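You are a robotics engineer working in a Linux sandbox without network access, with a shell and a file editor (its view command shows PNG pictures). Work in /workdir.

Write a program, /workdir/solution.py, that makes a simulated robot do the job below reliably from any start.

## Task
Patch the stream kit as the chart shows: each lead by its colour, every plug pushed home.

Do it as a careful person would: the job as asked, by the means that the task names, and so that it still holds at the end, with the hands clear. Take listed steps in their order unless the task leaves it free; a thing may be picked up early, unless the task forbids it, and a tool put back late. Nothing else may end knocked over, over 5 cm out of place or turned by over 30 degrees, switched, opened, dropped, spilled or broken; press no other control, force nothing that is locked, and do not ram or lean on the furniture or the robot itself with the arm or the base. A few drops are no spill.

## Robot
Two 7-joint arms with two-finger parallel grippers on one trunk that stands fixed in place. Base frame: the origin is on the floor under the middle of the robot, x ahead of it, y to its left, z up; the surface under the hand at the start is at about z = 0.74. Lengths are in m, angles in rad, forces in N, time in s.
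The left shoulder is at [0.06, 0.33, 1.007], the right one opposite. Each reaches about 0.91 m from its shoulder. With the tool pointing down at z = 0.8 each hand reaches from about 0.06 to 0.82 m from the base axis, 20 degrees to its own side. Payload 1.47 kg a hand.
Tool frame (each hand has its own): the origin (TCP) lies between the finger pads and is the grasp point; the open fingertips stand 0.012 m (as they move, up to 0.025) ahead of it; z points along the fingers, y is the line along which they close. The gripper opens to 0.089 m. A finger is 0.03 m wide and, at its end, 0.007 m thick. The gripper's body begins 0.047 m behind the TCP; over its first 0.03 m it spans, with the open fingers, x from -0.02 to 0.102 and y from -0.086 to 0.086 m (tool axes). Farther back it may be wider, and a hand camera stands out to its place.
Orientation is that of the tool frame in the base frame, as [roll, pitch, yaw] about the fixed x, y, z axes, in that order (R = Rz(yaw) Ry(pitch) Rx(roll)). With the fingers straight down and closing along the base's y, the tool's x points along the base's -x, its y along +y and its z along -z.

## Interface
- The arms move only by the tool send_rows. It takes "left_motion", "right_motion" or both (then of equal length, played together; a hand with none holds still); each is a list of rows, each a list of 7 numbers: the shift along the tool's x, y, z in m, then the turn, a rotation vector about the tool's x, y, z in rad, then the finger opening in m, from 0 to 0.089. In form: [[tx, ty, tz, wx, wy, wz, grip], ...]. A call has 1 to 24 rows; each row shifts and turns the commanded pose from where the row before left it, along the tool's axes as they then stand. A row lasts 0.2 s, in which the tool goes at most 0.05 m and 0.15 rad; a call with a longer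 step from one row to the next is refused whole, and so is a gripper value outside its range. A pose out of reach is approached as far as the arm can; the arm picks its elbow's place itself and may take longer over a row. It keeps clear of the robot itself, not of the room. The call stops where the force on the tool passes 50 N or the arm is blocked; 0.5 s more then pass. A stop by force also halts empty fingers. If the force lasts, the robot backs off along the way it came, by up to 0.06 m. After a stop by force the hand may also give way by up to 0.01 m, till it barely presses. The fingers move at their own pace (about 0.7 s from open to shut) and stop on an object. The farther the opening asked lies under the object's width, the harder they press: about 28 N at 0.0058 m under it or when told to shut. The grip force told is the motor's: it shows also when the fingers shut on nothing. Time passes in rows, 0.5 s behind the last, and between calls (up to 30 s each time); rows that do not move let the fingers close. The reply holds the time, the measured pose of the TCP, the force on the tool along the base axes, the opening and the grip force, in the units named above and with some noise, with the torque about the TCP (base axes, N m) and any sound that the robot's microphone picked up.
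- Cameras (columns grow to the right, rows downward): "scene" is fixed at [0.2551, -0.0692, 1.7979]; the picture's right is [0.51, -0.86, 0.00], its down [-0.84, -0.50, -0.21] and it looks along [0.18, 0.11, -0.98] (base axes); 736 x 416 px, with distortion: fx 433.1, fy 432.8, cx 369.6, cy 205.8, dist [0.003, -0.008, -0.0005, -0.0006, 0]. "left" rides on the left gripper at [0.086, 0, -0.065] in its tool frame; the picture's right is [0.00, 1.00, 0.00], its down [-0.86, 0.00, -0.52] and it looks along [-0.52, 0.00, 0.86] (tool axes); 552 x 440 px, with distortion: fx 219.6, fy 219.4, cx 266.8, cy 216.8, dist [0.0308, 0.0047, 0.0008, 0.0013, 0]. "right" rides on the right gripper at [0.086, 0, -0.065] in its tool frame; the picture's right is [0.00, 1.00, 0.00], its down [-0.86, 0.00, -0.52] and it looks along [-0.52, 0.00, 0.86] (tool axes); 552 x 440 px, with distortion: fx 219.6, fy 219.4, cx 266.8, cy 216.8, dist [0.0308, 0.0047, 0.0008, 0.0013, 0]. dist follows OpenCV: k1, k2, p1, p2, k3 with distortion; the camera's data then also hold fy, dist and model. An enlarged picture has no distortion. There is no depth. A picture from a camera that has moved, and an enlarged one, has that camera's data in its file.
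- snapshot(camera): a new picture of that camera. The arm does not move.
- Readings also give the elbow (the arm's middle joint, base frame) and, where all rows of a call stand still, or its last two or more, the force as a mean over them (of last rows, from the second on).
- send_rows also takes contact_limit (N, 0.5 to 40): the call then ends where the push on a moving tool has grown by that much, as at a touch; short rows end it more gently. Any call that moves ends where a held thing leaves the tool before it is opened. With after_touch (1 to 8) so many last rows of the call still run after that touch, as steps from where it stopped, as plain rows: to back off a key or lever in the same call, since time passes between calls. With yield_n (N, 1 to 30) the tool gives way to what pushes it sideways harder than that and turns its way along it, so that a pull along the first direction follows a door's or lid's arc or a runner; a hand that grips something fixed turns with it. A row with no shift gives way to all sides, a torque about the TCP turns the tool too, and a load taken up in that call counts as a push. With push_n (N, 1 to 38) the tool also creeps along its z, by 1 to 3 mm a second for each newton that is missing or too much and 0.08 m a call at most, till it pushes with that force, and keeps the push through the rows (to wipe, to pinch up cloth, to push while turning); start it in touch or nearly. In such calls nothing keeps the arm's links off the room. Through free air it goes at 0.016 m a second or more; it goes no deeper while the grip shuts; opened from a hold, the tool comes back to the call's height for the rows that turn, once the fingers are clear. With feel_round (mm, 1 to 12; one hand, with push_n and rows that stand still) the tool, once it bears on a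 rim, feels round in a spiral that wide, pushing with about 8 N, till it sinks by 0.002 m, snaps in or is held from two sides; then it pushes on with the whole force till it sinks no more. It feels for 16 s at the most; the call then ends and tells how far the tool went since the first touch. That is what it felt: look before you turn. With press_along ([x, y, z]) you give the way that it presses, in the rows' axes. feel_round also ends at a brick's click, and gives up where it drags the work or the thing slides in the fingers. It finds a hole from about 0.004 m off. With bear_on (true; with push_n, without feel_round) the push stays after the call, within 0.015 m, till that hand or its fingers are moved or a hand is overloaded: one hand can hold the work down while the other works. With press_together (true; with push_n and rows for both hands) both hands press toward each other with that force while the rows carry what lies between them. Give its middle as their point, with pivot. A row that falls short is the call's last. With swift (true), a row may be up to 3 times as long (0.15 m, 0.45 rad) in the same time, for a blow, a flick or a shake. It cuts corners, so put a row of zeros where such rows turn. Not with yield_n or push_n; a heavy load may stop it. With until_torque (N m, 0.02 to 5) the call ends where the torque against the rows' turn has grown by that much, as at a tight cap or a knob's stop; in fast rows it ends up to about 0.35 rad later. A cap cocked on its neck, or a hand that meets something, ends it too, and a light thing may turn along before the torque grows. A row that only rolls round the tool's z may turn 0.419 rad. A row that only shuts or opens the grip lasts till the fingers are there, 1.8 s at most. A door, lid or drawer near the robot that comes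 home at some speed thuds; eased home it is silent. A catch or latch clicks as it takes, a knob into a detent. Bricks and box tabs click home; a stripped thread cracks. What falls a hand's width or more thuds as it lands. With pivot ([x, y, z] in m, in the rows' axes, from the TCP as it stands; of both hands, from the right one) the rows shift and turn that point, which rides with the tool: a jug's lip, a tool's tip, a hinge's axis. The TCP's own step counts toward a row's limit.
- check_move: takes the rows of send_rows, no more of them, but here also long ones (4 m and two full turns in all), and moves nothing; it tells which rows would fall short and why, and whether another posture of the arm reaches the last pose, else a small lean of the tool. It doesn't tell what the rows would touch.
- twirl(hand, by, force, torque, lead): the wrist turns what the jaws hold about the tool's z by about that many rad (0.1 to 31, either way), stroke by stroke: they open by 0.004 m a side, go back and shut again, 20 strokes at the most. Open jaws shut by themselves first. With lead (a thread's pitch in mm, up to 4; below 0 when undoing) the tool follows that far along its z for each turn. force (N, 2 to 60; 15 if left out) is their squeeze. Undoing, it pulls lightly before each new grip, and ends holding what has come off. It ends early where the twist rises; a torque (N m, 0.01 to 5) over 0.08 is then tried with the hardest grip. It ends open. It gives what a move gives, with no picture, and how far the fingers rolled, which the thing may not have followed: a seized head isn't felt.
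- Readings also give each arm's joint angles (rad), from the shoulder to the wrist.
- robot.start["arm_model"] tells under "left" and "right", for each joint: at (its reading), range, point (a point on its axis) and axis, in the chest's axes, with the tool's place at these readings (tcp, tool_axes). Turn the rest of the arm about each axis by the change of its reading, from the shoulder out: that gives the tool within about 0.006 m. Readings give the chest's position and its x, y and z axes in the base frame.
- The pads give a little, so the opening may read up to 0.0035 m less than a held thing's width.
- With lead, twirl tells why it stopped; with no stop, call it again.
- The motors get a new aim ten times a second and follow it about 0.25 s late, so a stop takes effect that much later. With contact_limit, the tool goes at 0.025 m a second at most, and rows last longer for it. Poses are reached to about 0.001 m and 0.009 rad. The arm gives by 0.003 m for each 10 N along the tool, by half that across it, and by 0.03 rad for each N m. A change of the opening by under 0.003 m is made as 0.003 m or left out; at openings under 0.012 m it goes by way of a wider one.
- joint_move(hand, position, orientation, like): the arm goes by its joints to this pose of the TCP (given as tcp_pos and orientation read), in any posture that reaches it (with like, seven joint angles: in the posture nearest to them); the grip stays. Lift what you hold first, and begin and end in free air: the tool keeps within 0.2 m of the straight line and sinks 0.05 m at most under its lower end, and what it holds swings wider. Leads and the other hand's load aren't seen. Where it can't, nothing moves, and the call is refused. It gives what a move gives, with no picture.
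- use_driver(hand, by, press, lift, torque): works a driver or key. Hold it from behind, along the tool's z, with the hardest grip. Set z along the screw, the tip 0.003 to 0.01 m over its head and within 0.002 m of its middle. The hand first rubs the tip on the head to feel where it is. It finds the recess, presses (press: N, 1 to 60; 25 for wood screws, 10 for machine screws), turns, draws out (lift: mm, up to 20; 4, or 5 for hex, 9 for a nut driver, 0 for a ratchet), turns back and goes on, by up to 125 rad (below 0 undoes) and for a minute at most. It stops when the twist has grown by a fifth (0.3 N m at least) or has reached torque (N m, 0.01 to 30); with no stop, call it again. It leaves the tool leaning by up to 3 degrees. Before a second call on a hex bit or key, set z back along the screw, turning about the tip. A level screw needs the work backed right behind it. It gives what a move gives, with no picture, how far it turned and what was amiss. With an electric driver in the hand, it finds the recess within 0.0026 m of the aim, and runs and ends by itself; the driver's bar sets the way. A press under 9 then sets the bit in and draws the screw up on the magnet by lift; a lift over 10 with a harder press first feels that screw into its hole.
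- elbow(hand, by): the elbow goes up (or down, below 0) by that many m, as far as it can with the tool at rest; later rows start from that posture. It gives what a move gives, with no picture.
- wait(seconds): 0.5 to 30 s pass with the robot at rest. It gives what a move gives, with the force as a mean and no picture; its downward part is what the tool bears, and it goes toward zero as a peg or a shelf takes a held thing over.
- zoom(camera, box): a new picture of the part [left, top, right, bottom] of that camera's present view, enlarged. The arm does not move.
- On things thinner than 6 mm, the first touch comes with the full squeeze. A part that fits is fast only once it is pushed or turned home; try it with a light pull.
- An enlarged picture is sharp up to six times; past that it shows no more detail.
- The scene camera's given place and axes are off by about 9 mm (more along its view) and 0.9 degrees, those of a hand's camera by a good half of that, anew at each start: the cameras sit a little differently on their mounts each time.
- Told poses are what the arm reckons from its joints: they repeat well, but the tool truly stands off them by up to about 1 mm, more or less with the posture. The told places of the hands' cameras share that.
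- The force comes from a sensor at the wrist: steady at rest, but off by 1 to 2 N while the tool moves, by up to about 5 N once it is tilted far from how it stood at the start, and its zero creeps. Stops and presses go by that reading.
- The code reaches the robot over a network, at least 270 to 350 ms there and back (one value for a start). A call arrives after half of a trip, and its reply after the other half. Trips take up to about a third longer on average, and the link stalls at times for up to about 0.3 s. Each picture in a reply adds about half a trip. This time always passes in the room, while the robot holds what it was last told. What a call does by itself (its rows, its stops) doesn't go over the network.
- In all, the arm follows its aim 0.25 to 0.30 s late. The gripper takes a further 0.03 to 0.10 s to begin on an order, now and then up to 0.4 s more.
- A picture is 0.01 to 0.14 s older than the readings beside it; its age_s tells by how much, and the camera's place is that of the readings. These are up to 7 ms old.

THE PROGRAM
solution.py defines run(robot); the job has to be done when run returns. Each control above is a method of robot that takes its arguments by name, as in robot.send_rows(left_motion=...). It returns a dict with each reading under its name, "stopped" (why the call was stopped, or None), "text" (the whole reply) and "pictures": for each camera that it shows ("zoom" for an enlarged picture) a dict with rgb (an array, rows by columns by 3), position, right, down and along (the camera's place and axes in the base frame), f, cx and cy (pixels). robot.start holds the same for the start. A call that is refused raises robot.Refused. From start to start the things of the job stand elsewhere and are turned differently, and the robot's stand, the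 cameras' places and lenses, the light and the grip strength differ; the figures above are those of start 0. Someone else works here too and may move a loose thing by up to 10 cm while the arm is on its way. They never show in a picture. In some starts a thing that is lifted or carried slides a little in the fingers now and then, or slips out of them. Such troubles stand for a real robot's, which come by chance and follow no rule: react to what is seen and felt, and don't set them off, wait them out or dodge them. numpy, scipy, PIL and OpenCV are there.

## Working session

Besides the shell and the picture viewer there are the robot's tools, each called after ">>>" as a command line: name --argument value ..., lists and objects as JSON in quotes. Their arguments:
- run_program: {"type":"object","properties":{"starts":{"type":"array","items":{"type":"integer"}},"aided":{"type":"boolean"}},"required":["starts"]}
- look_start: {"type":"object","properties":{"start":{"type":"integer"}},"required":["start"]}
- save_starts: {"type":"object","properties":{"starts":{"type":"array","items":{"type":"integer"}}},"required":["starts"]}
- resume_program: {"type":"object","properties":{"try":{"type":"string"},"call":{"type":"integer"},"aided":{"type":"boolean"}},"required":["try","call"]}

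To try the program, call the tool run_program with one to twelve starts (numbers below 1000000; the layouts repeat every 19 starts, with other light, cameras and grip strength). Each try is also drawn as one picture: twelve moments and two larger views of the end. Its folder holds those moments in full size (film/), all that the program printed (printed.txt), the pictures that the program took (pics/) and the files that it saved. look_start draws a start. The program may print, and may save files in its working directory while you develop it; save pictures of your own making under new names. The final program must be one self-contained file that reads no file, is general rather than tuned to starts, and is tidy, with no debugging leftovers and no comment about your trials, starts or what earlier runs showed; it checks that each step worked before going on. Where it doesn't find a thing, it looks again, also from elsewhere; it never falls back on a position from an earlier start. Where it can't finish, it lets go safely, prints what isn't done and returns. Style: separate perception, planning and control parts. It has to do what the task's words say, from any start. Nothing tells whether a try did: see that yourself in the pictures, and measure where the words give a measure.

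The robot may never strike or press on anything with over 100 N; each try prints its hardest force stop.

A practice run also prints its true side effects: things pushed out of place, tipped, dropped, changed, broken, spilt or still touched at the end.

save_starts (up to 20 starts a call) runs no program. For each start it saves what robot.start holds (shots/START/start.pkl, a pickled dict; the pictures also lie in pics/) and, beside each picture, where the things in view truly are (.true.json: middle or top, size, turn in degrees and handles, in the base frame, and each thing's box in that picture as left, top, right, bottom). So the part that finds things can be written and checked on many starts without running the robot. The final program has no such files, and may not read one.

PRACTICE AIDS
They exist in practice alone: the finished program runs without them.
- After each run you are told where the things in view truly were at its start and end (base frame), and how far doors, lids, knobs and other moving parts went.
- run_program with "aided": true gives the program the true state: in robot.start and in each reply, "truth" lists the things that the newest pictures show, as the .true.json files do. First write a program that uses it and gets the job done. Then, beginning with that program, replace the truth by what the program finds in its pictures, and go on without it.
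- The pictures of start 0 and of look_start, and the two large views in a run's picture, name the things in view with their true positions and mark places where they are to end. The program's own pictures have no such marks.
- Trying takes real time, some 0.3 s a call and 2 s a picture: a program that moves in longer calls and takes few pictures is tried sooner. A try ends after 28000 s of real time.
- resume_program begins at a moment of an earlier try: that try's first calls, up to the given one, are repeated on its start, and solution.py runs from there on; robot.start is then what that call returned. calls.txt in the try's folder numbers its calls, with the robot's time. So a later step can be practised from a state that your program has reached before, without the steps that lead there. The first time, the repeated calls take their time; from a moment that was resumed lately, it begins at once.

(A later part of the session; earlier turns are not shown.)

```bash
cd /workdir; cat src/3_hold.py
```

```text
# ---- The plug in the fingers ----

BLOOM = 1.5 * MM  # a lit plug looks about this much nearer than it is


def held_edges(shape, nose_width):
    """A plug's edges as places (along, across, toward the camera): those that run along it, and those across."""
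    def sides(first, last, n):
        return [np.linspace(np.multiply(first, [1, side, 1]), np.multiply(last, [1, side, 1]), n) for side in (-1, 1)]

    def bar(s, half, out, n):
        return np.linspace((s, -half, out), (s, half, out), n)

    def arc(s, radius, span, n):
        angles = np.linspace(-span, span, n) * DEG
        return np.column_stack([np.full(n, s), radius * np.sin(angles), radius * np.cos(angles)])

    along = sides((-1, 4.11, 0), (-9, 2.99, 0), 7)
    across = [arc(-10, 2.85, 80, 7)]
    if shape.keyed:
        w, t = nose_width / 2, (sum(NOSE) - nose_width) / 2
        along += sides((34, w, t), (40, w, t), 7) + sides((24, 7.3, 6.7), (28, 7.3, 6.7), 4)
        across += [bar(29.6, 4, 6.7, 9), bar(43, w - 2.2, t - 1.8, 9), *sides((0, 4.9, 0), (0, 6, 0), 3)]
    else:
        along += sides((35, 3.175, 0), (56, 3.175, 0), 8) + sides((23, 7.3, 0.4), (29, 7.3, 0.4), 4)
        across += [arc(24, 7.4, 45, 9), arc(30, 7.3, 45, 7), arc(60, 1.9, 40, 9), *sides((0, 4.9, 4), (0, 6, 2), 3)]
    return np.concatenate(along) * MM, np.concatenate(across) * MM


def held_stencil(shape):
    """Places just inside and just outside the outline of a held plug's coloured part, with signed weights."""
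    front = shape.coloured / MM - shape.keyed * 0.4
    boot = [(s, side * (4.23 + 0.14 * s), 0) for s in (-3, -5, -7, -9) for side in (-1, 1)]
    rim = [(front, t, 6.7 if shape.keyed else np.sqrt(7.4 ** 2 - t ** 2)) for t in (-4, -2, 0, 2, 4)]
    flank = [(s, side * 7.3, 6.7 * shape.keyed) for s in (front - 2, front - 5) for side in (-1, 1)]
    outline = np.array(boot + rim + flank)
    outward = np.where(np.isin(outline[:, :1], front), [1, 0, 0], np.sign(outline) * [0, 1, 0])
    weights = np.full(len(outline), 0.5 / len(outline))
    return np.concatenate([outline - outward, outline + outward]) * MM, np.r_[weights, -weights]


def edge_maps(view, blur):
    """How sharp the upright and the level edges of the picture are, each relative to its surroundings."""
    maps = []
    for dx, dy in ((1, 0), (0, 1)):
        smooth = cv2.GaussianBlur(view.rgb.astype(np.float32), (0, 0), sigmaX=blur if dx else 2.5,
                                  sigmaY=blur if dy else 2.5)
        slope = np.linalg.norm(cv2.Sobel(smooth, cv2.CV_32F, dx, dy, ksize=1), axis=2) * blur
        maps.append(slope / (cv2.dilate(slope, np.ones((1 + 16 * dy, 1 + 16 * dx))) + 4))
    return maps


def measure_held(shots, guess):
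    """The held plug in the tool frame, and whether a keyed nose has its wide side across the jaws.

    The shots are (view, hand's pose). They tell little about the plug's distance and slant, so these
    stay as guessed unless the plug has clearly slipped.
    """
    side = np.array([0.0, 1.0, 0.0])
    frame = np.array([guess.axis, side, np.cross(side, guess.axis)])
    spreads = np.array([8 * MM, 1.2 * MM, 6 * MM, 2 * DEG, 25 * DEG])
    maps = {blur: [edge_maps(view, blur) for view, _ in shots] for blur in (2.0, 0.8)}
    stencil, weights = held_stencil(guess.shape)

    def poses(x):
        axes = unit(np.c_[np.cos(x[:, 4]), x[:, 3], np.sin(x[:, 4])] @ frame)
        return guess.at(PINCH) + x[:, :3] @ frame - PINCH * axes, axes

    def merit(x, blur, edges):
        rears, axes = poses(x)
        across = unit(side - axes[:, 1:2] * axes)
        frames = np.stack([axes, across, np.cross(across, axes)], 1)
        total = 0
        for (view, hand), images in zip(shots, maps[blur]):
            for image, places in zip(images, edges):
                total += 0.4 * pick_up(image, view.project(hand.place(rears[:, None] + places @ frames))[0]).mean(1)
            depths = view.depth_in(guess.colour, None, hand.place(rears[:, None] + stencil @ frames))
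            total += 0.2 * np.tanh(depths / (0.3 * MM)) @ weights
        return total / len(shots) - 0.015 * np.square(x / spreads).sum(1)

    def fit(edges, *ranges):
        grid = np.array(list(product(np.arange(-14, 14.1, 0.5) * MM, *ranges)))
        x = grid[merit(grid, 2.0, edges).argmax()]
        steps = np.array([0.4 * MM, 0.2 * MM, 0.8 * MM, 0.5 * DEG, DEG]) * np.where(np.ptp(grid, axis=0) > 0, 1, 0.01)
        for blur in maps:
            x, score = climb(lambda trials: merit(trials, blur, edges), x, blur * steps, 10)
        say('      fit', round(score, 2), (x / [MM, MM, MM, DEG, DEG]).round(1))  #D
        return x, score

    options = []
    for nose_width in NOSE if guess.shape.keyed else NOSE[:1]:
        edges = held_edges(guess.shape, nose_width)
        x, score = fit(edges, np.arange(-2, 2.1, 0.5) * MM, [0], np.arange(-4, 4.1, 2) * DEG, [0])
        slip, slip_score = fit(edges, x[1] + np.array([-0.5, 0, 0.5]) * MM, np.arange(-6, 10.1, 2) * MM,
                               [0, x[3]], np.arange(-45, 30.1, 2.5) * DEG)
        slip[2] -= BLOOM
        if slip_score > score + 0.08 and (abs(slip[2]) > 4 * MM or abs(slip[4]) > 9 * DEG):
            x, score = slip, slip_score - 0.08
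        rears, axes = poses(x[None])
        options.append((Plug(guess.colour, rears[0], axes[0], score), nose_width == max(NOSE)))
    return max(options, key=lambda option: option[0].score)
```

```bash
cd /workdir; cat src/4_plan.py
```

```text
# ======================================================================================
# Planning
# ======================================================================================

RELEASE_OPENING = 20 * MM
CAP_OPENING = 24 * MM
APPROACH = 0.16 * UP
BEFORE_SOCKET = np.array([-0.025, 0, 0.03])
AWKWARD = 3.0  # the cost of a plan above which laying the plug elsewhere is considered


class Chain:
    """An arm's kinematics, for many postures at once."""

    def __init__(self, model, chest):
        self.at = np.array(model["at"])
        self.low, self.high = np.array(model["range"]).T
        self.low[5] = 0.31  # the arm keeps its wrist bent where it can
        points = chest.place(np.array([*model["point"], model["tcp"]]))
        self.shoulder, self.links = points[0], np.diff(points, axis=0)
        self.axes = unit(np.array(model["axis"]) @ chest.R.T)
        self.tool = chest.R @ np.array(model["tool_axes"]).T
        self.skews = np.array([np.cross(np.eye(3), axis) for axis in self.axes])

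    def forward(self, q):
        """Tool places, tool axes, joint places and joint axes."""
        angles = (q - self.at)[..., None, None]
        turns = np.eye(3) + np.sin(angles) * self.skews + (1 - np.cos(angles)) * (self.skews @ self.skews)
        p, R = np.tile(self.shoulder, (len(q), 1)), np.tile(np.eye(3), (len(q), 1, 1))
        joints, axes = [], []
        for i, link in enumerate(self.links):
            joints.append(p)
            axes.append(R @ self.axes[i])
            R = R @ turns[:, i]
            p = p + R @ link
        return p, R @ self.tool, np.stack(joints, 1), np.stack(axes, 1)

    def solve(self, pose, q, rounds, unbend=0.0):
        """Postures for the pose, grown from q, and their room to the joint limits (below 0: none)."""
        low = self.low - unbend * np.eye(7)[5]
        for i in range(rounds):
            p, R, joints, axes = self.forward(q)
            error = np.c_[pose.p - p, 0.15 * np.cross(R, pose.R, axis=-2).sum(-1)]
            jacobian = np.concatenate([np.cross(axes, p[:, None] - joints), 0.3 * axes], 2)
            inverse = jacobian @ np.linalg.inv(jacobian.transpose(0, 2, 1) @ jacobian + 1e-4 * np.eye(6))
            ease = np.maximum(0, self.low + 0.5 - q) - np.maximum(0, q - self.high + 0.5)
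            ease = (ease - 0.06 * q * [1, 0, 1, 0, 1, 0, 0]) * (i < rounds - 3)
            step = ease + np.einsum("nij,nj->ni", inverse, error - np.einsum("nij,ni->nj", jacobian, ease))
            q = np.clip(q + step / np.maximum(1, np.abs(step).max(1, keepdims=True) / 0.35), low, self.high)
        p, R, joints, _ = self.forward(q)
        reached = np.linalg.norm(pose.p - p, axis=1) + 0.1 * np.linalg.norm(pose.R - R, axis=(1, 2)) < 3 * MM
        elbow_up = joints[:, 3, 2] > self.shoulder[2] + 0.03
        return q, np.where(reached & elbow_up, np.minimum(q - low, self.high - q).min(1), -1)

    def postures(self, pose, near):
        """Distinct postures for the pose; roomy ones and those like the near one come first."""
        bearing = azimuth_of(pose.p - self.shoulder) * self.axes[0, 2]
        seeds = [(bearing + swing, 0, -swing, 2.1, roll, 1.3, twist)
                 for swing, roll, twist in product((-0.8, 0.8), (-0.9, 0.9), (-2.4, -0.8, 0.8, 2.4))]
        q, room = self.solve(pose, np.array([near, *seeds]), 36)
        cost = strain(room) + 0.12 * np.abs(q - near).sum(1)
        kept = []
        for i in np.argsort(cost):
            if room[i] > 0.02 and all(np.abs(q[i] - other).max() > 0.5 for other in kept):
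                kept.append(q[i])
        return np.array(kept).reshape(-1, 7)

    def follow(self, poses, q):
        """The least room to the joint limits along the poses, for each starting posture."""
        least = np.full(len(q), np.inf)
        for pose in poses:
            q, room = self.solve(pose, q, 9, unbend=0.3)
            least = np.minimum(least, room)
        return least


def strain(room):
    """The cost of coming this near to a joint limit."""
    return np.where(room > 0.02, 12 * np.maximum(0, 0.35 - room) ** 2, np.inf)


class Bench:
    """What stands firm: table, devices, chart and the plugs in their sockets."""

    def __init__(self, kit, filled):
        self.kit, self.filled = kit, set(filled)
        posts = [(-8, 8, SOCKET_Y[name] - 8, SOCKET_Y[name] + 8, 0, 42) for name in filled]
        self.solids = np.array(KIT_SOLIDS + posts) * MM
        chart_x = CHART_FOOT + CHART_LEAN * (CHART_TOP + DEVICE_HEIGHT)
        lines = [np.linspace((chart_x, -0.4, CHART_TOP), (chart_x, 0.8, CHART_TOP), 80)]
        for corners in box_corners(self.solids).reshape(-1, 8, 3):
            for a, b in ((0, 1), (2, 3), (4, 5), (6, 7), (1, 3), (3, 7), (7, 5), (5, 1)):
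                count = 2 + int(np.linalg.norm(corners[a] - corners[b]) / (5 * MM))
                lines.append(np.linspace(corners[a], corners[b], count))
        self.edges = kit.place(np.concatenate(lines))

    def distance(self, points):
        """How far the points are from the devices, the seated plugs and the chart."""
        local = self.kit.local(points)
        before_chart = CHART_FOOT + CHART_LEAN * (local[:, 2] + DEVICE_HEIGHT) - local[:, 0]
        return np.minimum(box_distance(local, self.solids), np.maximum(before_chart, local[:, 2] - CHART_TOP))

    def anchor_of(self, colour):
        """Where this lead's cord is fixed, if one of its plugs is in."""
        return next((self.kit.socket(name) + 0.04 * UP for name in PATCH_CHART[colour] if name in self.filled), None)

    def floor_under(self, point):
        """The height of the table or of the device that carries something at this point."""
        local = self.kit.local(point)
        over_device = box_distance(local[None] * [1, 1, 0] - MM * UP, np.array(KIT_SOLIDS) * MM)[0] < 8 * MM
        return self.kit.p[2] if over_device and local[2] > -2 * MM else self.kit.table

    def clearance(self, pose, opening):
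        """How far the hand keeps from everything firm; the fingertips may come down to the table."""
        boxes = hand_boxes(opening)
        corners = box_corners(boxes)
        corners = pose.place(np.stack([corners, corners * [1, -1, 1]], 1).reshape(-1, 3))
        gaps = [self.distance(corners).min(), corners[32:, 2].min() - self.kit.table]
        near = self.edges[np.linalg.norm(self.edges - pose.place(-0.12 * UP), axis=1) < 0.2]
        return min(gaps + [hand_distance(pose, boxes, near).min(initial=1.0)])

    def way_up(self, pose, opening, height):
        """Poses that lift the hand by this much, first drawing it off what it may be touching."""
        if self.clearance(pose, opening) > 4 * MM:
            return [pose.shifted(height * UP)]
        steps = [pose.shifted(3 * MM * (level(azimuth) + UP)) for azimuth in np.arange(0, 360, 45) * DEG]
        aside = max(steps, key=lambda step: self.clearance(step, opening))
        return [aside, aside.shifted(height * UP)]


def fingertip_height(pose):
    return pose.place(FINGER_HEEL * [[1, 1, 1], [-1, 1, 1]])[:, 2].min()


def hand_distance(pose, boxes, points):
    local = pose.local(points)
    local[:, 1] = np.abs(local[:, 1])
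    return box_distance(local, boxes)


def tightness(gap, wanted):
    """A cost that grows as a gap falls below the wanted one, and forbids a collision."""
    return np.inf if gap < 1 * MM else 1.5 * max(0, 1 - gap / wanted) ** 2


def viewpoint(target, back, side, distance, heading, mount):
    """The hand's pose that looks at the target from this far, above the fingers in the picture.

    The camera stands off the vertical by the angle back along the heading and by side to its left.
    """
    offset = unit(UP + np.tan(back) * level(heading) + np.tan(side) * level(heading + 90 * DEG))
    R = tool_axes(heading, back - 11 * DEG)
    return Pose(target + distance * offset - R @ mount.p, R)


class Clutter:
    """The loose plugs and cords around a plug, leaving out the stretch of its own cord that is given."""

    def __init__(self, survey, target, own_cord=()):
        balls = [(plug.at(s), GRIP_RADIUS if s < GRIP_LENGTH - 4 * MM else 4 * MM)
                 for plug in survey.plugs if plug is not target for s in np.arange(4 * MM, plug.shape.length, 4 * MM)]
        self.balls = np.array([ball for ball, _ in balls]).reshape(-1, 3)
        self.radii = np.array([radius for _, radius in balls])
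        own = survey.cords[target.colour]
        for point in own_cord:
            own = own[np.linalg.norm((own - point) * [1, 1, 0.5], axis=1) > 7 * MM]
        self.foreign = np.concatenate([cord for colour, cord in survey.cords.items() if colour != target.colour])
        self.cords = np.concatenate([own, self.foreign])

    def cords_near(self, point, reach):
        return self.cords[np.linalg.norm(self.cords - point, axis=1) < reach]

    def plug_gap(self, pose, boxes):
        return (hand_distance(pose, boxes, self.balls) - self.radii).min(initial=1.0)

    def cord_count(self, pose, boxes, cords):
        return np.sum(np.clip((CORD_RADIUS + 0.7 * MM - hand_distance(pose, boxes, cords)) / (2 * MM), 0, 1))

    def finger_cost(self, entry, opening, shut, width):
        """For what the fingers land on, and what they sweep up as they close."""
        fingers, closed = hand_boxes(opening)[:2], hand_boxes(width + 3 * MM)[:1]
        way, cords = [entry.shifted(lift * MM * UP) for lift in (0, 6, 14, 25)], self.cords_near(shut.p, 0.06)
        gap = min(self.plug_gap(pose, fingers) for pose in way)
        landed = max(self.cord_count(pose, fingers, cords) for pose in way)
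        swept = self.cord_count(shut, closed, cords)
        return (2 * tightness(min(gap, self.plug_gap(shut, closed) + 3 * MM) + 2 * MM, 6 * MM)
                + 3 * np.tanh(landed / 4) + 1.5 * np.tanh(swept / 4))

    def body_cost(self, pose, opening):
        """For the cords that the rest of the hand presses down on its way, or that could hook round a finger."""
        body, cords = hand_boxes(opening)[2:], self.cords_near(pose.p, 0.25)
        if self.plug_gap(pose, body) < 0:
            return np.inf
        way = [pose.shifted(lift * MM * UP) for lift in (0, 15, 35, 60)]
        throat = np.array([(-13, 13, 0, opening / MM / 2 + 4, -50, 2)]) * MM
        return (sum(0.4 * np.tanh(self.cord_count(passed, body, cords) / 8) for passed in way)
                + 5 * np.tanh(max(self.cord_count(passed, throat, self.foreign) for passed in way) / 15))


@dataclass(frozen=True)
class Grasp:
    """The open fingers come down at entry, and close on something this wide while the hand moves over to shut.

    Where they close on the cord, slack is the cord's length from there to the plug, which is taken as straight.
    """
    plug: Plug
    shut: Pose
    width: float = 2 * GRIP_RADIUS
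    slack: float = 0.0
    entry: Pose = None
    opening: float = None
    cost: float = 0.0

    @property
    def held(self):
        """The plug in the tool frame, once the fingers have centred it."""
        return self.plug.seen_from(self.shut).centred()

    @property
    def spot(self):
        return self.shut.place(FINGER_HEEL * [0, 0, 1])

    def following(self, plug):
        """The same grasp on the plug where it lies now."""
        swing = turn((azimuth_of(plug.axis) - azimuth_of(self.plug.axis)) * UP)
        old, new = self.plug.at(PINCH), plug.at(PINCH) * [1, 1, 0] + self.plug.at(PINCH) * UP
        entry, shut = (Pose(new + swing @ (pose.p - old), swing @ pose.R) for pose in (self.entry, self.shut))
        return replace(self, plug=plug, entry=entry, shut=shut)


def with_entry(grasp, bench, clutter, extra):
    """The grasp with the cheapest opening and sideways offset for the fingers to come down; None if there is none."""
    if bench.clearance(grasp.shut, grasp.width) < 1 * MM:
        return None
    best = replace(grasp, cost=np.inf)
    for play, offset, cost in [(18, 0, 0), (18, 4, 0.15), (18, -4, 0.15), (12, 0, 0.15), (12, 3, 0.4), (12, -3, 0.4),
                               (12, 4.3, 0.6), (12, -4.3, 0.6), (7, 0, 0.6), (6, 1.5, 0.9), (6, -1.5, 0.9)]:
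        entry, opening = grasp.shut.shifted(offset * MM * grasp.shut.R[:, 1]), grasp.width + play * MM + extra
        cost += grasp.cost
        if cost < best.cost:
            cost += tightness(bench.clearance(entry, opening), 6 * MM)
        if cost < best.cost:
            cost += clutter.finger_cost(entry, opening, grasp.shut, grasp.width)
        if cost < best.cost:
            best = replace(grasp, entry=entry, opening=opening, cost=cost)
    if np.isfinite(best.cost):
        best = replace(best, cost=best.cost + clutter.body_cost(best.entry, best.opening))
    return best if np.isfinite(best.cost) else None


def slanted_grasps(plug, clutter, bench):
    """Grasps from behind, with the hand slanting down, from which the plug can go into a socket."""
    rise = np.arcsin(plug.axis[2])
    depths = {5.8 * MM: 0, 2 * MM: 0.4} if plug.shape.keyed else {5.8 * MM: 0}
    for slant, skew, depth in product(np.array([30, 37, 44, 52, 62]) * DEG, np.array([0, -15, 15]) * DEG, depths):
        angle = slant + rise
        if not 22 * DEG < angle < 47 * DEG:
            continue
        R = tool_axes(azimuth_of(plug.axis) + skew, slant - 90 * DEG)
        toe = np.interp(angle, [30 * DEG, 45 * DEG], [24.5 * MM, 26 * MM])
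        heel = plug.at(toe - 30 * MM * np.sin(angle)) - depth * unit(UP - plug.axis[2] * plug.axis)
        heel[2] = max(heel[2], bench.floor_under(heel) + 1.7 * MM)
        cost = 3 * abs(angle - 32 * DEG) + 3 * abs(skew) + depths[depth]
        yield with_entry(Grasp(plug, Pose(heel - R @ FINGER_HEEL, R), cost=cost), bench, clutter, abs(skew) * 20 * MM)


def pinches(plug, survey, bench):
    """Grasps from above that serve to lay a plug somewhere else: by its grip, by its bare end or by its cord."""
    step = 8 * MM
    cord = survey.cord_behind(plug, step)
    clutter = Clutter(survey, plug, cord)

    def pinch(lying, point, heading, lean, cost, width, slack=0.0, depth=9 * MM, extra=0.0):
        R = tool_axes(azimuth_of(lying.axis) + heading, lean)
        pose = Pose(point - R @ (FINGER_HEEL * [-0.6 * np.sign(lean), 0, 1]), R)
        height = max(point[2] - depth, bench.floor_under(point) + 1.1 * MM)
        grasp = Grasp(lying, pose.shifted((height - fingertip_height(pose)) * UP), width, slack, cost=cost)
        return with_entry(grasp, bench, clutter, extra)

    for about, (depth, cost) in product((0, np.pi), ((9 * MM, 0), (2.2 * MM, 0.3))):
        for s, lean in [(13, 0), (13, -0.45), (13, 0.45), (3, 0), (24, 0), (-6, 0), (35, 0)]:
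            yield pinch(plug, plug.at(s * MM), about, lean, cost + 0.3 * abs(lean) + 0.025 * abs(s - 13),
                        2 * GRIP_RADIUS, depth=depth)
        yield pinch(plug, plug.at(GRIP_LENGTH + 17.5 * MM), about, 0, cost + 0.9, plug.shape.end_width, depth=depth)
    for i, about, lean, skew in product((2, 3, 4, 6, 8, 11, 15, 20), (0, np.pi), (0, -0.45, 0.45), (0, -0.4, 0.4)):
        if i + 1 < len(cord):
            course = level(azimuth_of(cord[i - 1] - cord[i + 1]))
            straight = Plug(plug.colour, cord[i] + (i * step + BOOT_LENGTH) * course, course)
            yield pinch(straight, cord[i], about + skew, lean, 0.9 + 9 * i * step + abs(skew) + 0.8 * abs(lean),
                        2 * CORD_RADIUS, i * step, extra=2 * MM + abs(skew) * 20 * MM)


def free_places(plug, survey, bench, name, used):
    """New places (with their costs) where the plug would lie free and handy, within reach of its other end."""
    kit, anchor = survey.kit, bench.anchor_of(plug.colour)
    clutter = Clutter(survey, plug, survey.cord_behind(plug, 8 * MM))
    places = []
    for x, dy, azimuth in product(np.arange(-0.09, -0.205, -0.016), np.arange(-0.12, 0.13, 0.03), (75, 100, 125)):
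        place = lying_at(plug.colour, kit, x, kit.local(plug.middle)[1] + dy, azimuth * DEG)
        if anchor is not None and np.linalg.norm(place.rear - anchor) > 0.7 * CORD_LENGTH:
            continue
        crowding = [np.clip(1 - place.distance(points, -0.03, 0.06).min(initial=1.0) / room, 0, 1)
                    for points, room in ((clutter.balls, 0.04), (clutter.cords, 0.03))]
        unseen = np.mean([not view.shows(place.middle, 20) for view in survey.views])
        stale = sum(np.linalg.norm(place.middle - old.middle) < 0.035 for old in (plug, *used))
        places.append((4 * crowding[0] + 2 * crowding[1] + unseen + 2 * np.linalg.norm(place.middle - plug.middle)
                       + 0.5 * np.linalg.norm(place.axis - plug.axis) + abs(place.middle[1] - kit.socket(name)[1])
                       + 12 * max(0, x + 0.11) + 3 * stale, place))
    places = [(cost + min([4] + [grasp.cost for grasp in slanted_grasps(place, clutter, bench) if grasp]), place)
              for cost, place in sorted(places, key=lambda option: option[0])[:14]]
    return sorted(places, key=lambda option: option[0])


def lying_at(colour, kit, x, y, azimuth):
    """A plug on the table, by the place of its middle and its azimuth in the kit's frame."""
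    middle, axis = kit.place(np.array([x, y, GRIP_RADIUS - DEVICE_HEIGHT])), level(azimuth + kit.yaw)
    return Plug(colour, middle - axis * shape_of(colour).coloured / 2, axis)


def laying_way(start, grasp, place, bench):
    """Poses that lay the grasped plug at the place; one that hangs by its cord is drawn out backward."""
    down = grasp.following(place).shut
    above_plug = 0 if grasp.slack else fingertip_height(grasp.shut) - grasp.plug.middle[2] + GRIP_RADIUS
    down = down.shifted((bench.kit.table + max(above_plug + 0.5 * MM, 1.5 * MM) - fingertip_height(down)) * UP)
    lift = min(0.06 + 0.8 * grasp.slack, 0.16)
    above = down.shifted(lift * (UP + 0.6 * place.axis if grasp.slack else UP))
    return [*bench.way_up(start, grasp.width, lift), above, down]


def upright(held, heading, tip):
    """The hand's pose in which the held plug points straight down with its tip at this place."""
    R = tool_axes(heading, np.arctan2(held.axis[0], held.axis[2]))
    R = turn(np.cross(R @ held.axis, -UP)) @ R
    return Pose(tip - R @ held.tip, R)


def home_depth(shape):
    return shape.length - GRIP_LENGTH


def backed_off(pose):
    """Where the opened fingers have left an upright plug."""
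    return pose.shifted(28 * MM * level(azimuth_of(pose.R[:, 0])) + 22 * MM * UP)


def along(way, step, angle):
    return [pose for a, b in zip(way, way[1:]) for pose in a.way_to(b, step, angle)]


def carry_way(start, held, heading, name, bench):
    """Poses that bring the held plug from the start to just before and above its socket, or None.

    The plug crosses high over the other cords, and so that its own cord stays slack and trails in front of the row.
    The hand leans toward the robot only when it has arrived.
    """
    kit, socket, anchor = bench.kit, bench.kit.socket(name), bench.anchor_of(held.colour)
    x, y, _ = kit.local(start.place(held.middle)) - kit.local(socket)
    if y > 0.04:
        stops = [(-0.02, y, 0.1), (-0.02, 0, 0.1)]
    elif anchor is not None and socket[1] - anchor[1] > CORD_LENGTH / 2:
        stops = [(min(x, -0.07), min(y, -0.06), 0.085), (-0.07, -0.06, 0.085)]
    else:
        stops = [(min(x, -0.08), y, 0.1), (-0.08, 0, 0.1)]
    risen = start.shifted(max(0, socket[2] + 0.09 - fingertip_height(start)) * UP)
    sideways = min(heading, 120 * DEG)
    way = [risen] + [upright(held, sideways, socket + kit.R @ stop) for stop in stops]
    if heading > sideways:
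        way += [upright(held, each, socket + kit.R @ BEFORE_SOCKET + 0.05 * UP) for each in (sideways, heading)]
    way.append(upright(held, heading, socket + kit.R @ BEFORE_SOCKET))
    gaps = [min(bench.clearance(pose, 2 * GRIP_RADIUS), bench.distance(pose.place(held.tip)[None])[0])
            for pose in along(way, 0.04, 0.25)]
    return way if min(gaps) > 8 * MM else None


def routes(start, held, name, bench, wide=False):
    """The headings in which the hand can bring the held plug home and let go, with their costs and ways.

    A keyed plug has its wide side along the row; wide tells whether that side lies across the jaws.
    """
    if held.shape.keyed:
        headings = {180: 0} if wide else {90: 0, 270: 2}
    else:
        headings = {95: 0, 112: 0.1, 135: 0.3, 155: 0.6, 180: 0.9, 210: 1.2, 245: 1.5}
    tip, found = bench.kit.socket(name) - home_depth(held.shape) * UP, []
    for heading, cost in headings.items():
        heading = heading * DEG + bench.kit.yaw
        home = upright(held, heading, tip + 3 * MM * UP)
        gap = min(bench.clearance(pose, RELEASE_OPENING) for pose in (home, backed_off(home), home.shifted(0.04 * UP)))
        way = carry_way(start, held, heading, name, bench) if gap > 1 * MM else None
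        if way is not None:
            found.append((cost + tightness(gap, 9 * MM), heading, [start, *way, home]))
    return sorted(found, key=lambda route: route[0])


def rocking_turns(angle):
    """Small turns that lean an upright plug over by this angle, once round, and back."""
    tilts = np.array([0 * UP, 0 * UP] + [angle * level(a) for a in np.linspace(0, 2 * np.pi, 13)] + [0 * UP, 0 * UP])
    return np.diff((tilts[:-1] + tilts[1:]) / 2, axis=0)


def cap_poses(plug, bench):
    """Poses, the roomiest first, in which the nearly closed fingertips stand on the rear of an upright plug."""
    options = []
    for heading in np.array([95, 135, 180, 225, 265]) * DEG:
        R = tool_axes(heading + bench.kit.yaw, 14 * DEG)
        pose = Pose(plug.rear - R @ (FINGER_HEEL * [0.2, 0, 1]), R)
        beside, home = pose.shifted(-10 * MM * UP), pose.shifted((bench.kit.p[2] + GRIP_LENGTH - plug.rear[2]) * UP)
        gap = min(bench.clearance(passed, CAP_OPENING) for passed in (backed_off(beside), beside, home))
        options.append((tightness(gap, 12 * MM) + 0.1 * heading, pose))
    return [pose for cost, pose in sorted(options, key=lambda option: option[0]) if np.isfinite(cost)]


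def first_end(plugs, marked):
    """Of a lead's two loose plugs, the one to begin with, or None.

    That is the one with the other on its left: stood upright, it lets the lead's bend fall to the front.
    Once the two have been parted, it is the one at the marked place.
    """
    if len(plugs) < 2 or min(plug.score for plug in plugs) < 0.6:
        return None
    a, b = plugs
    known = [plug for plug in plugs if marked is not None and np.linalg.norm(plug.middle - marked) < 25 * MM]
    if len(known) == 1:
        return known[0]
    return a if np.cross(a.axis + b.axis, b.middle - a.middle)[2] > 0 else b


@dataclass(frozen=True)
class Plan:
    """Which arm takes which plug, how, in what posture and along what way; place is where it lays it, if at all."""
    side: str
    plug: Plug
    grasp: Grasp
    posture: np.ndarray
    way: list
    place: Plug
    cost: float


class Planner:
    """Plans to take a plug straight to its socket or, where that is too awkward, to lay it free first.

    Laying grows dearer with each place that has already been used for this socket's sake.
    """

    def __init__(self, survey, bench, name, chains, postures, used):
        self.survey, self.bench, self.name = survey, bench, name
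        self.chains, self.postures, self.used = chains, postures, used

    def plans(self, plugs, first, wide, tried):
        """The cheapest first. A doubtful plug costs more, and so do a wrong first end and a grasp that was tried."""
        def rated(plug, grasps):
            extra = 6 * max(0, 0.8 - plug.score) + 4 * (first not in (None, plug))
            return [replace(grasp, cost=grasp.cost + extra + 2 * sum(np.linalg.norm(grasp.spot - spot) < 12 * MM
                                                                     for spot in tried))
                    for grasp in grasps if grasp is not None]

        plans = []
        for plug in plugs:
            grasps = rated(plug, slanted_grasps(plug, Clutter(self.survey, plug), self.bench))
            plans += self._followed_up(plug, grasps, lambda grasp: self._to_socket(grasp, wide))
        if min([plan.cost for plan in plans] + [np.inf]) > AWKWARD:
            for plug in plugs:
                places = free_places(plug, self.survey, self.bench, self.name, self.used)
                grasps = rated(plug, pinches(plug, self.survey, self.bench))
                plans += self._followed_up(plug, grasps, lambda grasp: self._to_table(grasp, places))
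        return sorted(plans, key=lambda plan: plan.cost)

    def _to_socket(self, grasp, wide):
        return [(cost, way, None) for cost, _, way in routes(grasp.shut, grasp.held, self.name, self.bench, wide)[:4]]

    def _to_table(self, grasp, places):
        options = []
        for cost, place in places:
            way = laying_way(grasp.shut, grasp, place, self.bench)
            if all(self.bench.clearance(pose, grasp.width + 8 * MM) > 2 * MM for pose in along(way[-3:], 0.03, 0.3)):
                options.append((2 + 0.5 * cost + 0.7 * len(self.used), way, place))
            if len(options) == 2:
                break
        return options

    def _followed_up(self, plug, grasps, sequels):
        """Plans that follow a grasp up with one of its sequels (cost, way, place)."""
        plans = []
        for grasp in sorted(grasps, key=lambda grasp: grasp.cost)[:16]:
            if plans and grasp.cost > min(plan.cost for plan in plans) + 0.3:
                break
            options = sequels(grasp)
            for side, chain in self.chains.items() if options else ():
                q = chain.postures(grasp.entry.shifted(APPROACH), self.postures[side])
                for cost, way, place in options if len(q) else ():
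                    costs = grasp.cost + cost + strain(chain.follow([grasp.shut, *along(way, 0.1, 0.45)], q))
                    costs += 0.8 * np.abs(grasp.shut.p[1] + way[-1].p[1] - 2 * chain.shoulder[1])
                    plans += [Plan(side, plug, grasp, q[i], way, place, costs[i])
                              for i in np.argsort(costs)[:2] if np.isfinite(costs[i])]
        return plans
```

```bash
cd /workdir; sed -n 1,340p src/5_ctrl.py
```

```text
# ======================================================================================
# Control
# ======================================================================================

PICTURE = np.array([552, 440])
FINGER_ROW = 243  # the fingers reach up to this row of a hand camera's picture
TRAVEL_OPENING = 30 * MM
CLEAR_HEIGHT = 0.95
PROBES = [(swing * DEG, aside * MM) for swing, aside in
          ((0, 0), (3, 0), (-3, 0), (6, 0), (-6, 0), (0, 1.6), (0, -1.6), (9, 0), (-9, 0))]


class Setback(Exception):
    """A step did not work out; the job goes on from a fresh look."""


class Caught(Exception):
    """A hand cannot be moved away without force."""


class Arm:
    """One arm with its gripper and camera."""

    def __init__(self, robot, side, readings):
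        self.robot, self.side, self.readings = robot, side, readings
        start = robot.start
        self.chain = Chain(start["arm_model"][side], Pose(np.array(start["chest position"]),
                                                          np.array(start["chest axes"]).T))
        picture = start["pictures"][side]
        camera = camera_pose(picture)
        self.mount = Pose(self.pose.local(camera.p), self.pose.R.T @ camera.R)
        self.f, self.centre = picture["f"], np.array([picture["cx"], picture["cy"]])
        self.correction = np.zeros(6)
        self.opening = TRAVEL_OPENING
        self.snapped = False
        self.kit = None

    def _read(self, name):
        return np.array(self.readings[f"{self.side}_{name}"])

    @property
    def pose(self):
        return Pose(self._read("tcp_pos"), Rotation.from_euler("xyz", self._read("orientation")).as_matrix())

    @property
    def joints(self):
        return self._read("joint angles")

    @property
    def force(self):
        return self._read("ft_force")

    @property
    def width(self):
        return float(self._read("width"))

    @property
    def holds_plug(self):
        return self.width > 2 * GRIP_RADIUS - 4 * MM

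    def check_hold(self):
        if not self.holds_plug:
            raise Setback("the plug slipped out of the fingers")

    def _note(self, reply):
        self.readings.update(reply)
        self.snapped |= "snap" in reply["text"]
        return not reply["stopped"]

    def _rows(self, poses, step, angle):
        rows, last = [], self.pose
        for goal in poses:
            for pose in last.way_to(goal, step, angle):
                rows.append([*last.local(pose.p).tolist(), *turn_between(last.R, pose.R).tolist(), self.opening])
                last = pose
        return rows

    def move(self, *poses, opening=None, limit=None, step=0.035):
        """Go through the poses in straight lines. False if the move was stopped."""
        if opening is not None:
            self.opening = float(opening)
        rows = self._rows(poses, step, 0.12) + [[0.0] * 6 + [self.opening]]
        options = {"contact_limit": limit} if limit else {}
        return all(self._note(self.robot.send_rows(**{f"{self.side}_motion": rows[i:i + 24]}, **options))
                   for i in range(0, len(rows), 24))

    def draw(self, *poses, limit):
        """Go through the poses gently. A load that comes off also stops a move, so each leg gets a second try."""
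        return all(self.move(pose, limit=limit) or self.move(pose, limit=limit) for pose in poses)

    def shift(self, by, **options):
        return self.move(self.pose.shifted(by), **options)

    def grip(self, opening):
        self.opening = float(opening)
        self._note(self.robot.send_rows(**{f"{self.side}_motion": [[0.0] * 6 + [self.opening]] * 2}))

    def press(self, force, rest, turns=((0, 0, 0),) * 6, **options):
        """Push straight down with this force, easing off what pushes sideways, and rock by these turns."""
        R = self.pose.R
        rows = [[0.0] * 3 + (np.array(by, float) @ R).tolist() + [self.opening] for by in turns]
        rows[0][:3] = (0.35 * MM * (self.force - rest) * [1, 1, 0] @ R).tolist()
        return self._note(self.robot.send_rows(**{f"{self.side}_motion": rows}, push_n=force,
                                               press_along=(-UP @ R).tolist(), **options))

    def reaches(self, *poses):
        try:
            reply = self.robot.check_move(**{f"{self.side}_motion": self._rows(poses, 0.3, 0.9)})
        except self.robot.Refused:
            return False
        return "fall short" not in reply["text"]

    def swing_to(self, pose, posture):
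        """Go by the joints. False if the robot finds no way."""
        try:
            return self._note(self.robot.joint_move(
                hand=self.side, position=pose.p.tolist(), like=posture.tolist(),
                orientation=Rotation.from_matrix(pose.R).as_euler("xyz").tolist()))
        except self.robot.Refused:
            return False

    def look(self, target=None, width=305, above_fingers=True):
        """A picture that is this many of the camera's pixels wide, as nearly centred on the target as can be."""
        size = PICTURE * width / PICTURE[0]
        centre = PICTURE / 2
        if target is not None:
            local = corrected(self.mount, self.correction).local(self.pose.local(target))
            centre = self.centre + self.f * local[:2] / max(local[2], 0.01)
        limit = np.maximum([PICTURE[0], FINGER_ROW if above_fingers else PICTURE[1]], size)
        corner = np.clip(centre - size / 2, 0, limit - size)
        box = [int(v) for v in (*corner, *(corner + size))]
        picture = self.robot.zoom(camera=self.side, box=box)["pictures"]["zoom"]
        view = View(picture, self.correction)
        view.n = picture['n']  #D
        return view


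class Patcher:
    """The job, step by step."""

    def __init__(self, robot):
        readings = dict(robot.start)
        self.arms = {side: Arm(robot, side, readings) for side in ("right", "left")}
        self.colour_for = {name: colour for colour, names in PATCH_CHART.items() for name in names}
        self.order = sorted(self.colour_for, key=SOCKET_Y.get)
        self.filled = {}  # the plug that stands in each socket, as last seen
        self.snapped = set()
        self.home = set()
        self.first_ends = {}
        self.noses = {}  # for a keyed socket, whether its plug last lay with its wide side level
        self.last_seen = {}
        self.tried = []
        self.used_places = {name: [] for name in self.order}
        self.active = None
        self.collisions = 0

    # ---- Getting about ----

    def bench(self, arm):
        return Bench(arm.kit, self.filled)

    def park(self, arm):
        outward = np.sign(arm.chain.shoulder[1])
        self.travel(arm, Pose(np.array([0.32, 0.56 * outward, 1.08]), tool_axes(90 * DEG, 0)))

    def use(self, side):
        """The arm of this side, with the other one out of its way."""
        if self.active not in (None, side):
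            self.park(self.arms[self.active])
        self.active = side
        return self.arms[side]

    def swing_is_clear(self, arm, posture):
        if arm.kit is None:
            return np.abs(posture - arm.joints).max() < 1.0
        p, R, _, _ = arm.chain.forward(np.linspace(arm.joints, posture, 12))
        bench = self.bench(arm)
        return (p[:, 2].min() > min(p[0, 2], p[-1, 2]) - 0.02
                and all(bench.clearance(Pose(*pose), arm.opening) > 15 * MM for pose in zip(p[1:-1], R[1:-1])))

    def rise(self, arm):
        """Lift the empty hand clear of the cords. Where one is hooked on it, give way and twist it off."""
        for twist in (0.9, -1.8, 1.8, -0.9, 0):
            free, height = arm.force, CLEAR_HEIGHT - arm.pose.p[2]
            if height < 0.02 or arm.draw(*self.bench(arm).way_up(arm.pose, arm.opening, height), limit=5):
                return
            pull = unit(arm.force - free - 0.5 * UP)
            say('   HOOKED', arm.force - free)  #D
            note('hooked', view=arm.look(None, 552, above_fingers=False))  #D
            for pose in (Pose(arm.pose.p + share * pull, turn(twist * UP) @ arm.pose.R) for share in (0.06, 0.03, 0)):
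                if self.bench(arm).clearance(pose, 60 * MM) > 5 * MM and fingertip_height(pose) > arm.kit.table + 0.02:
                    arm.move(pose, opening=60 * MM, limit=8)
                    break
        raise Caught(f"a cord is caught on the {arm.side} hand")

    def swing(self, arm, pose, posture):
        """Go by the joints; a hand that is held back on the way returns, and is not sent again."""
        before, joints = arm.pose, arm.joints
        if arm.swing_to(pose, posture):
            return True
        if np.abs(arm.joints - joints).max() > 0.01:
            arm.swing_to(before, joints)
            self.collisions += 1
            if self.collisions > 2:
                raise Caught(f"the {arm.side} arm is held back again and again")
        return False

    def travel(self, arm, pose, posture=None):
        """Bring the empty hand through free air to the pose."""
        def aloft(low):
            return Pose(np.array([min(low.p[0], 0.38), low.p[1], max(low.p[2], 1.04)]), low.R)

        for goal in [posture] if posture is not None else arm.chain.postures(pose, arm.joints)[:3]:
            if not self.swing_is_clear(arm, goal):
                say('   detour')  #D
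                arm.move(aloft(arm.pose))
                self.swing(arm, aloft(pose), goal)
            if self.swing(arm, pose, goal):
                return True
        return False

    def look_from(self, arm, target, back, side, distance, heading=90, width=305):
        """Go to a viewpoint (angles in degrees) and take a picture of the target; None if out of reach."""
        for further in (0, 0.04, 0.08, 0.14):
            pose = viewpoint(target, back * DEG, side * DEG, distance + further, heading * DEG, arm.mount)
            if arm.kit is None or self.bench(arm).clearance(pose, arm.opening) > 0.025:
                return arm.look(target, width) if self.travel(arm, pose) else None
        return None

    # ---- Finding the kit ----

    def find_kit(self, arm):
        """A first, rough place of the kit: by the blue encoder, confirmed by the sockets beside it."""
        top = TABLE_HEIGHT + DEVICE_HEIGHT
        for x, y in ((0.52, -0.18), (0.52, -0.36), (0.52, 0.02), (0.42, -0.18), (0.62, -0.18), (0.52, 0.2)):
            view = self.look_from(arm, np.array([x, y, top]), 0, 14, 0.37)
            for guess in encoder_guesses(view, top) if view else ():
                close = self.look_from(arm, guess + [0, 0.04, 0], 0, 22, 0.28, width=190)
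                spot = close and find_socket(close, "ENCODER IN", guess, 30 * MM)
                if spot is not None:
                    kit = Kit(spot, np.eye(3))
                    if find_socket(close, "SWITCHER VIEW", kit.socket("SWITCHER VIEW"), 14 * MM) is not None:
                        return kit
        raise Setback("the kit was not found")

    def calibrate(self, arm, kit, names):
        """Fix the camera's mounting and the kit's place together, from sockets seen from several sides."""
        arm.kit, sightings = kit, []
        shots = [(0, 20, 0.27, 90), (35, 12, 0.23, 90), (-25, 12, 0.25, 90), (15, 15, 0.22, 130), (-10, 12, 0.24, 35),
                 (10, 10, 0.22, 90), (0, 25, 0.30, 110), (30, 10, 0.22, 95), (-15, 20, 0.26, 100)]
        for i, shot in enumerate(shots):
            view = self.look_from(arm, arm.kit.socket(names[i % len(names)]), *shot, width=170)
            for name in SOCKET_Y if view else ():
                spot = find_socket(view, name, arm.kit.socket(name), (18 if i < 3 else 12) * MM)
                if spot is not None:
                    sightings.append((view, name, spot))
        if len({id(view) for view, _, _ in sightings}) < 4:
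            raise Setback(f"the {arm.side} camera saw too few sockets")
        arm.kit, arm.correction = adjust(sightings, kit)
        say('CAL', arm.side, arm.kit.p, arm.kit.yaw, arm.correction / MM, len(sightings))  #D
        note('cal', side=arm.side, kit=arm.kit, correction=arm.correction, sightings=sightings, start=kit)  #D

    def prepare(self):
        right, left = self.arms["right"], self.arms["left"]
        for arm in (left, right):
            arm.grip(TRAVEL_OPENING)
        self.park(left)
        kit = self.find_kit(self.use("right"))
        self.calibrate(right, kit, ["SWITCHER PGM", "ENCODER NET", "SWITCHER AUX", "SWITCHER VIEW", "SWITCHER PGM",
                                    "SCREEN IN"])
        self.calibrate(self.use("left"), right.kit, ["SWITCHER IN 3", "SWITCHER IN 2", "SWITCHER IN 1",
                                                     "SWITCHER IN 3", "SWITCHER IN 2", "STAGE CAM OUT"])

    # ---- Finding a plug ----

    def looker(self, place):
        """The arm that looks at this place; the one at work keeps on while it can."""
        return self.use("left" if place[1] > {"right": 0.17, "left": -0.12}[self.active] else "right")

    def survey(self, place):
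        arm = self.looker(place)
        place = np.array([place[0], place[1], arm.kit.table + 0.01])
        views = (self.look_from(arm, place, back, side, 0.33, width=270)
                 for back, side in ((14, -8), (0, 22), (-20, -8), (-2, -28), (-4, 8), (26, 8)))
        survey = Survey(list(islice(filter(None, views), 3)), arm.kit, self.filled)
        for plug, name in product(list(survey.plugs), self.order):
            if self.colour_for[name] == plug.colour and from_posts(arm.kit, [name], plug.middle) < 14 * MM:
                self.inspect(name)
                if name in self.filled:
                    survey.plugs.remove(plug)
        for colour in {plug.colour for plug in survey.plugs}:
            self.last_seen[colour] = [np.mean([plug.middle for plug in survey.plugs if plug.colour == colour], 0)]
        say('SURVEY', place, [(p.colour, p.middle.round(3).tolist(), round(azimuth_of(p.axis) / DEG), round(np.arcsin(p.axis[2]) / DEG), round(float(p.score), 2)) for p in survey.plugs])  #D
        note('survey', survey=survey, kit=arm.kit, place=place, filled=set(self.filled), side=arm.side)  #D
        return survey

    def likely_places(self, colour):
        """Where single pictures along the table hint at a plug of this colour, and after that all along it."""
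        kit = self.arms["right"].kit
        middle = np.mean([kit.socket(name) for name in PATCH_CHART[colour]], 0) + [-0.13, 0.08, -DEVICE_HEIGHT]
        stations = [middle + [0, dy, 0] for dy in (0, 0.24, -0.24, 0.48, -0.48) if abs(middle[1] + dy) < 0.7]
        remembered = self.last_seen.get(colour, [])
        for i, station in enumerate(remembered + stations):
            arm = self.looker(station)
            view = self.look_from(arm, station, 0, 0, 0.36)
            spots = thick_spots(view, colour, arm.kit, self.filled) if view else []
            note('spots', view=view, colour=colour, spots=spots, kit=arm.kit)  #D
            for spot in spots:
                yield np.mean([other for other in spots if np.linalg.norm(other - spot) < 0.1], 0)
            if i < len(remembered):
                yield station
        yield from stations

    def search(self, colour):
        """Surveys that show a loose plug of this colour, with those plugs."""
        visited = []
        for place in self.likely_places(colour):
            if all(np.linalg.norm(place - other) > 0.06 for other in visited):
                visited.append(place)
                survey = self.survey(place - [0, 0.025, 0])
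                plugs = [plug for plug in survey.plugs if plug.colour == colour]
                if plugs:
                    yield survey, plugs

    # ---- Taking a plug and laying it down ----

    def descend(self, arm, grasp):
        """From above: see that the plug still lies there, bring the fingers down and close them on it."""
        arm.move(grasp.entry.shifted(35 * MM * UP), opening=grasp.opening, limit=8)
        if not grasp.slack:
            view = arm.look(grasp.plug.middle, 170, above_fingers=False)
            plug = fit_plug([view], arm.kit, grasp.plug, 4 * MM, 0.01 * MM, 0.12)
            say('   relook', round(plug.score, 2), 'moved', (plug.middle - grasp.plug.middle) / MM, round((azimuth_of(plug.axis) - azimuth_of(grasp.plug.axis)) / DEG, 1))  #D
            note('relook', view=view, plug=plug, grasp=grasp, kit=arm.kit)  #D
            if plug.score < 0.6 * grasp.plug.score or np.linalg.norm(plug.middle - grasp.plug.middle) > 12 * MM:
                raise Setback("the plug no longer lies where it was seen")
            grasp = grasp.following(plug)
        arm.move(grasp.entry.shifted(17 * MM * UP), limit=8)
        if not arm.move(grasp.entry, limit=4):
            if arm.pose.p[2] - grasp.entry.p[2] > 3 * MM:
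```

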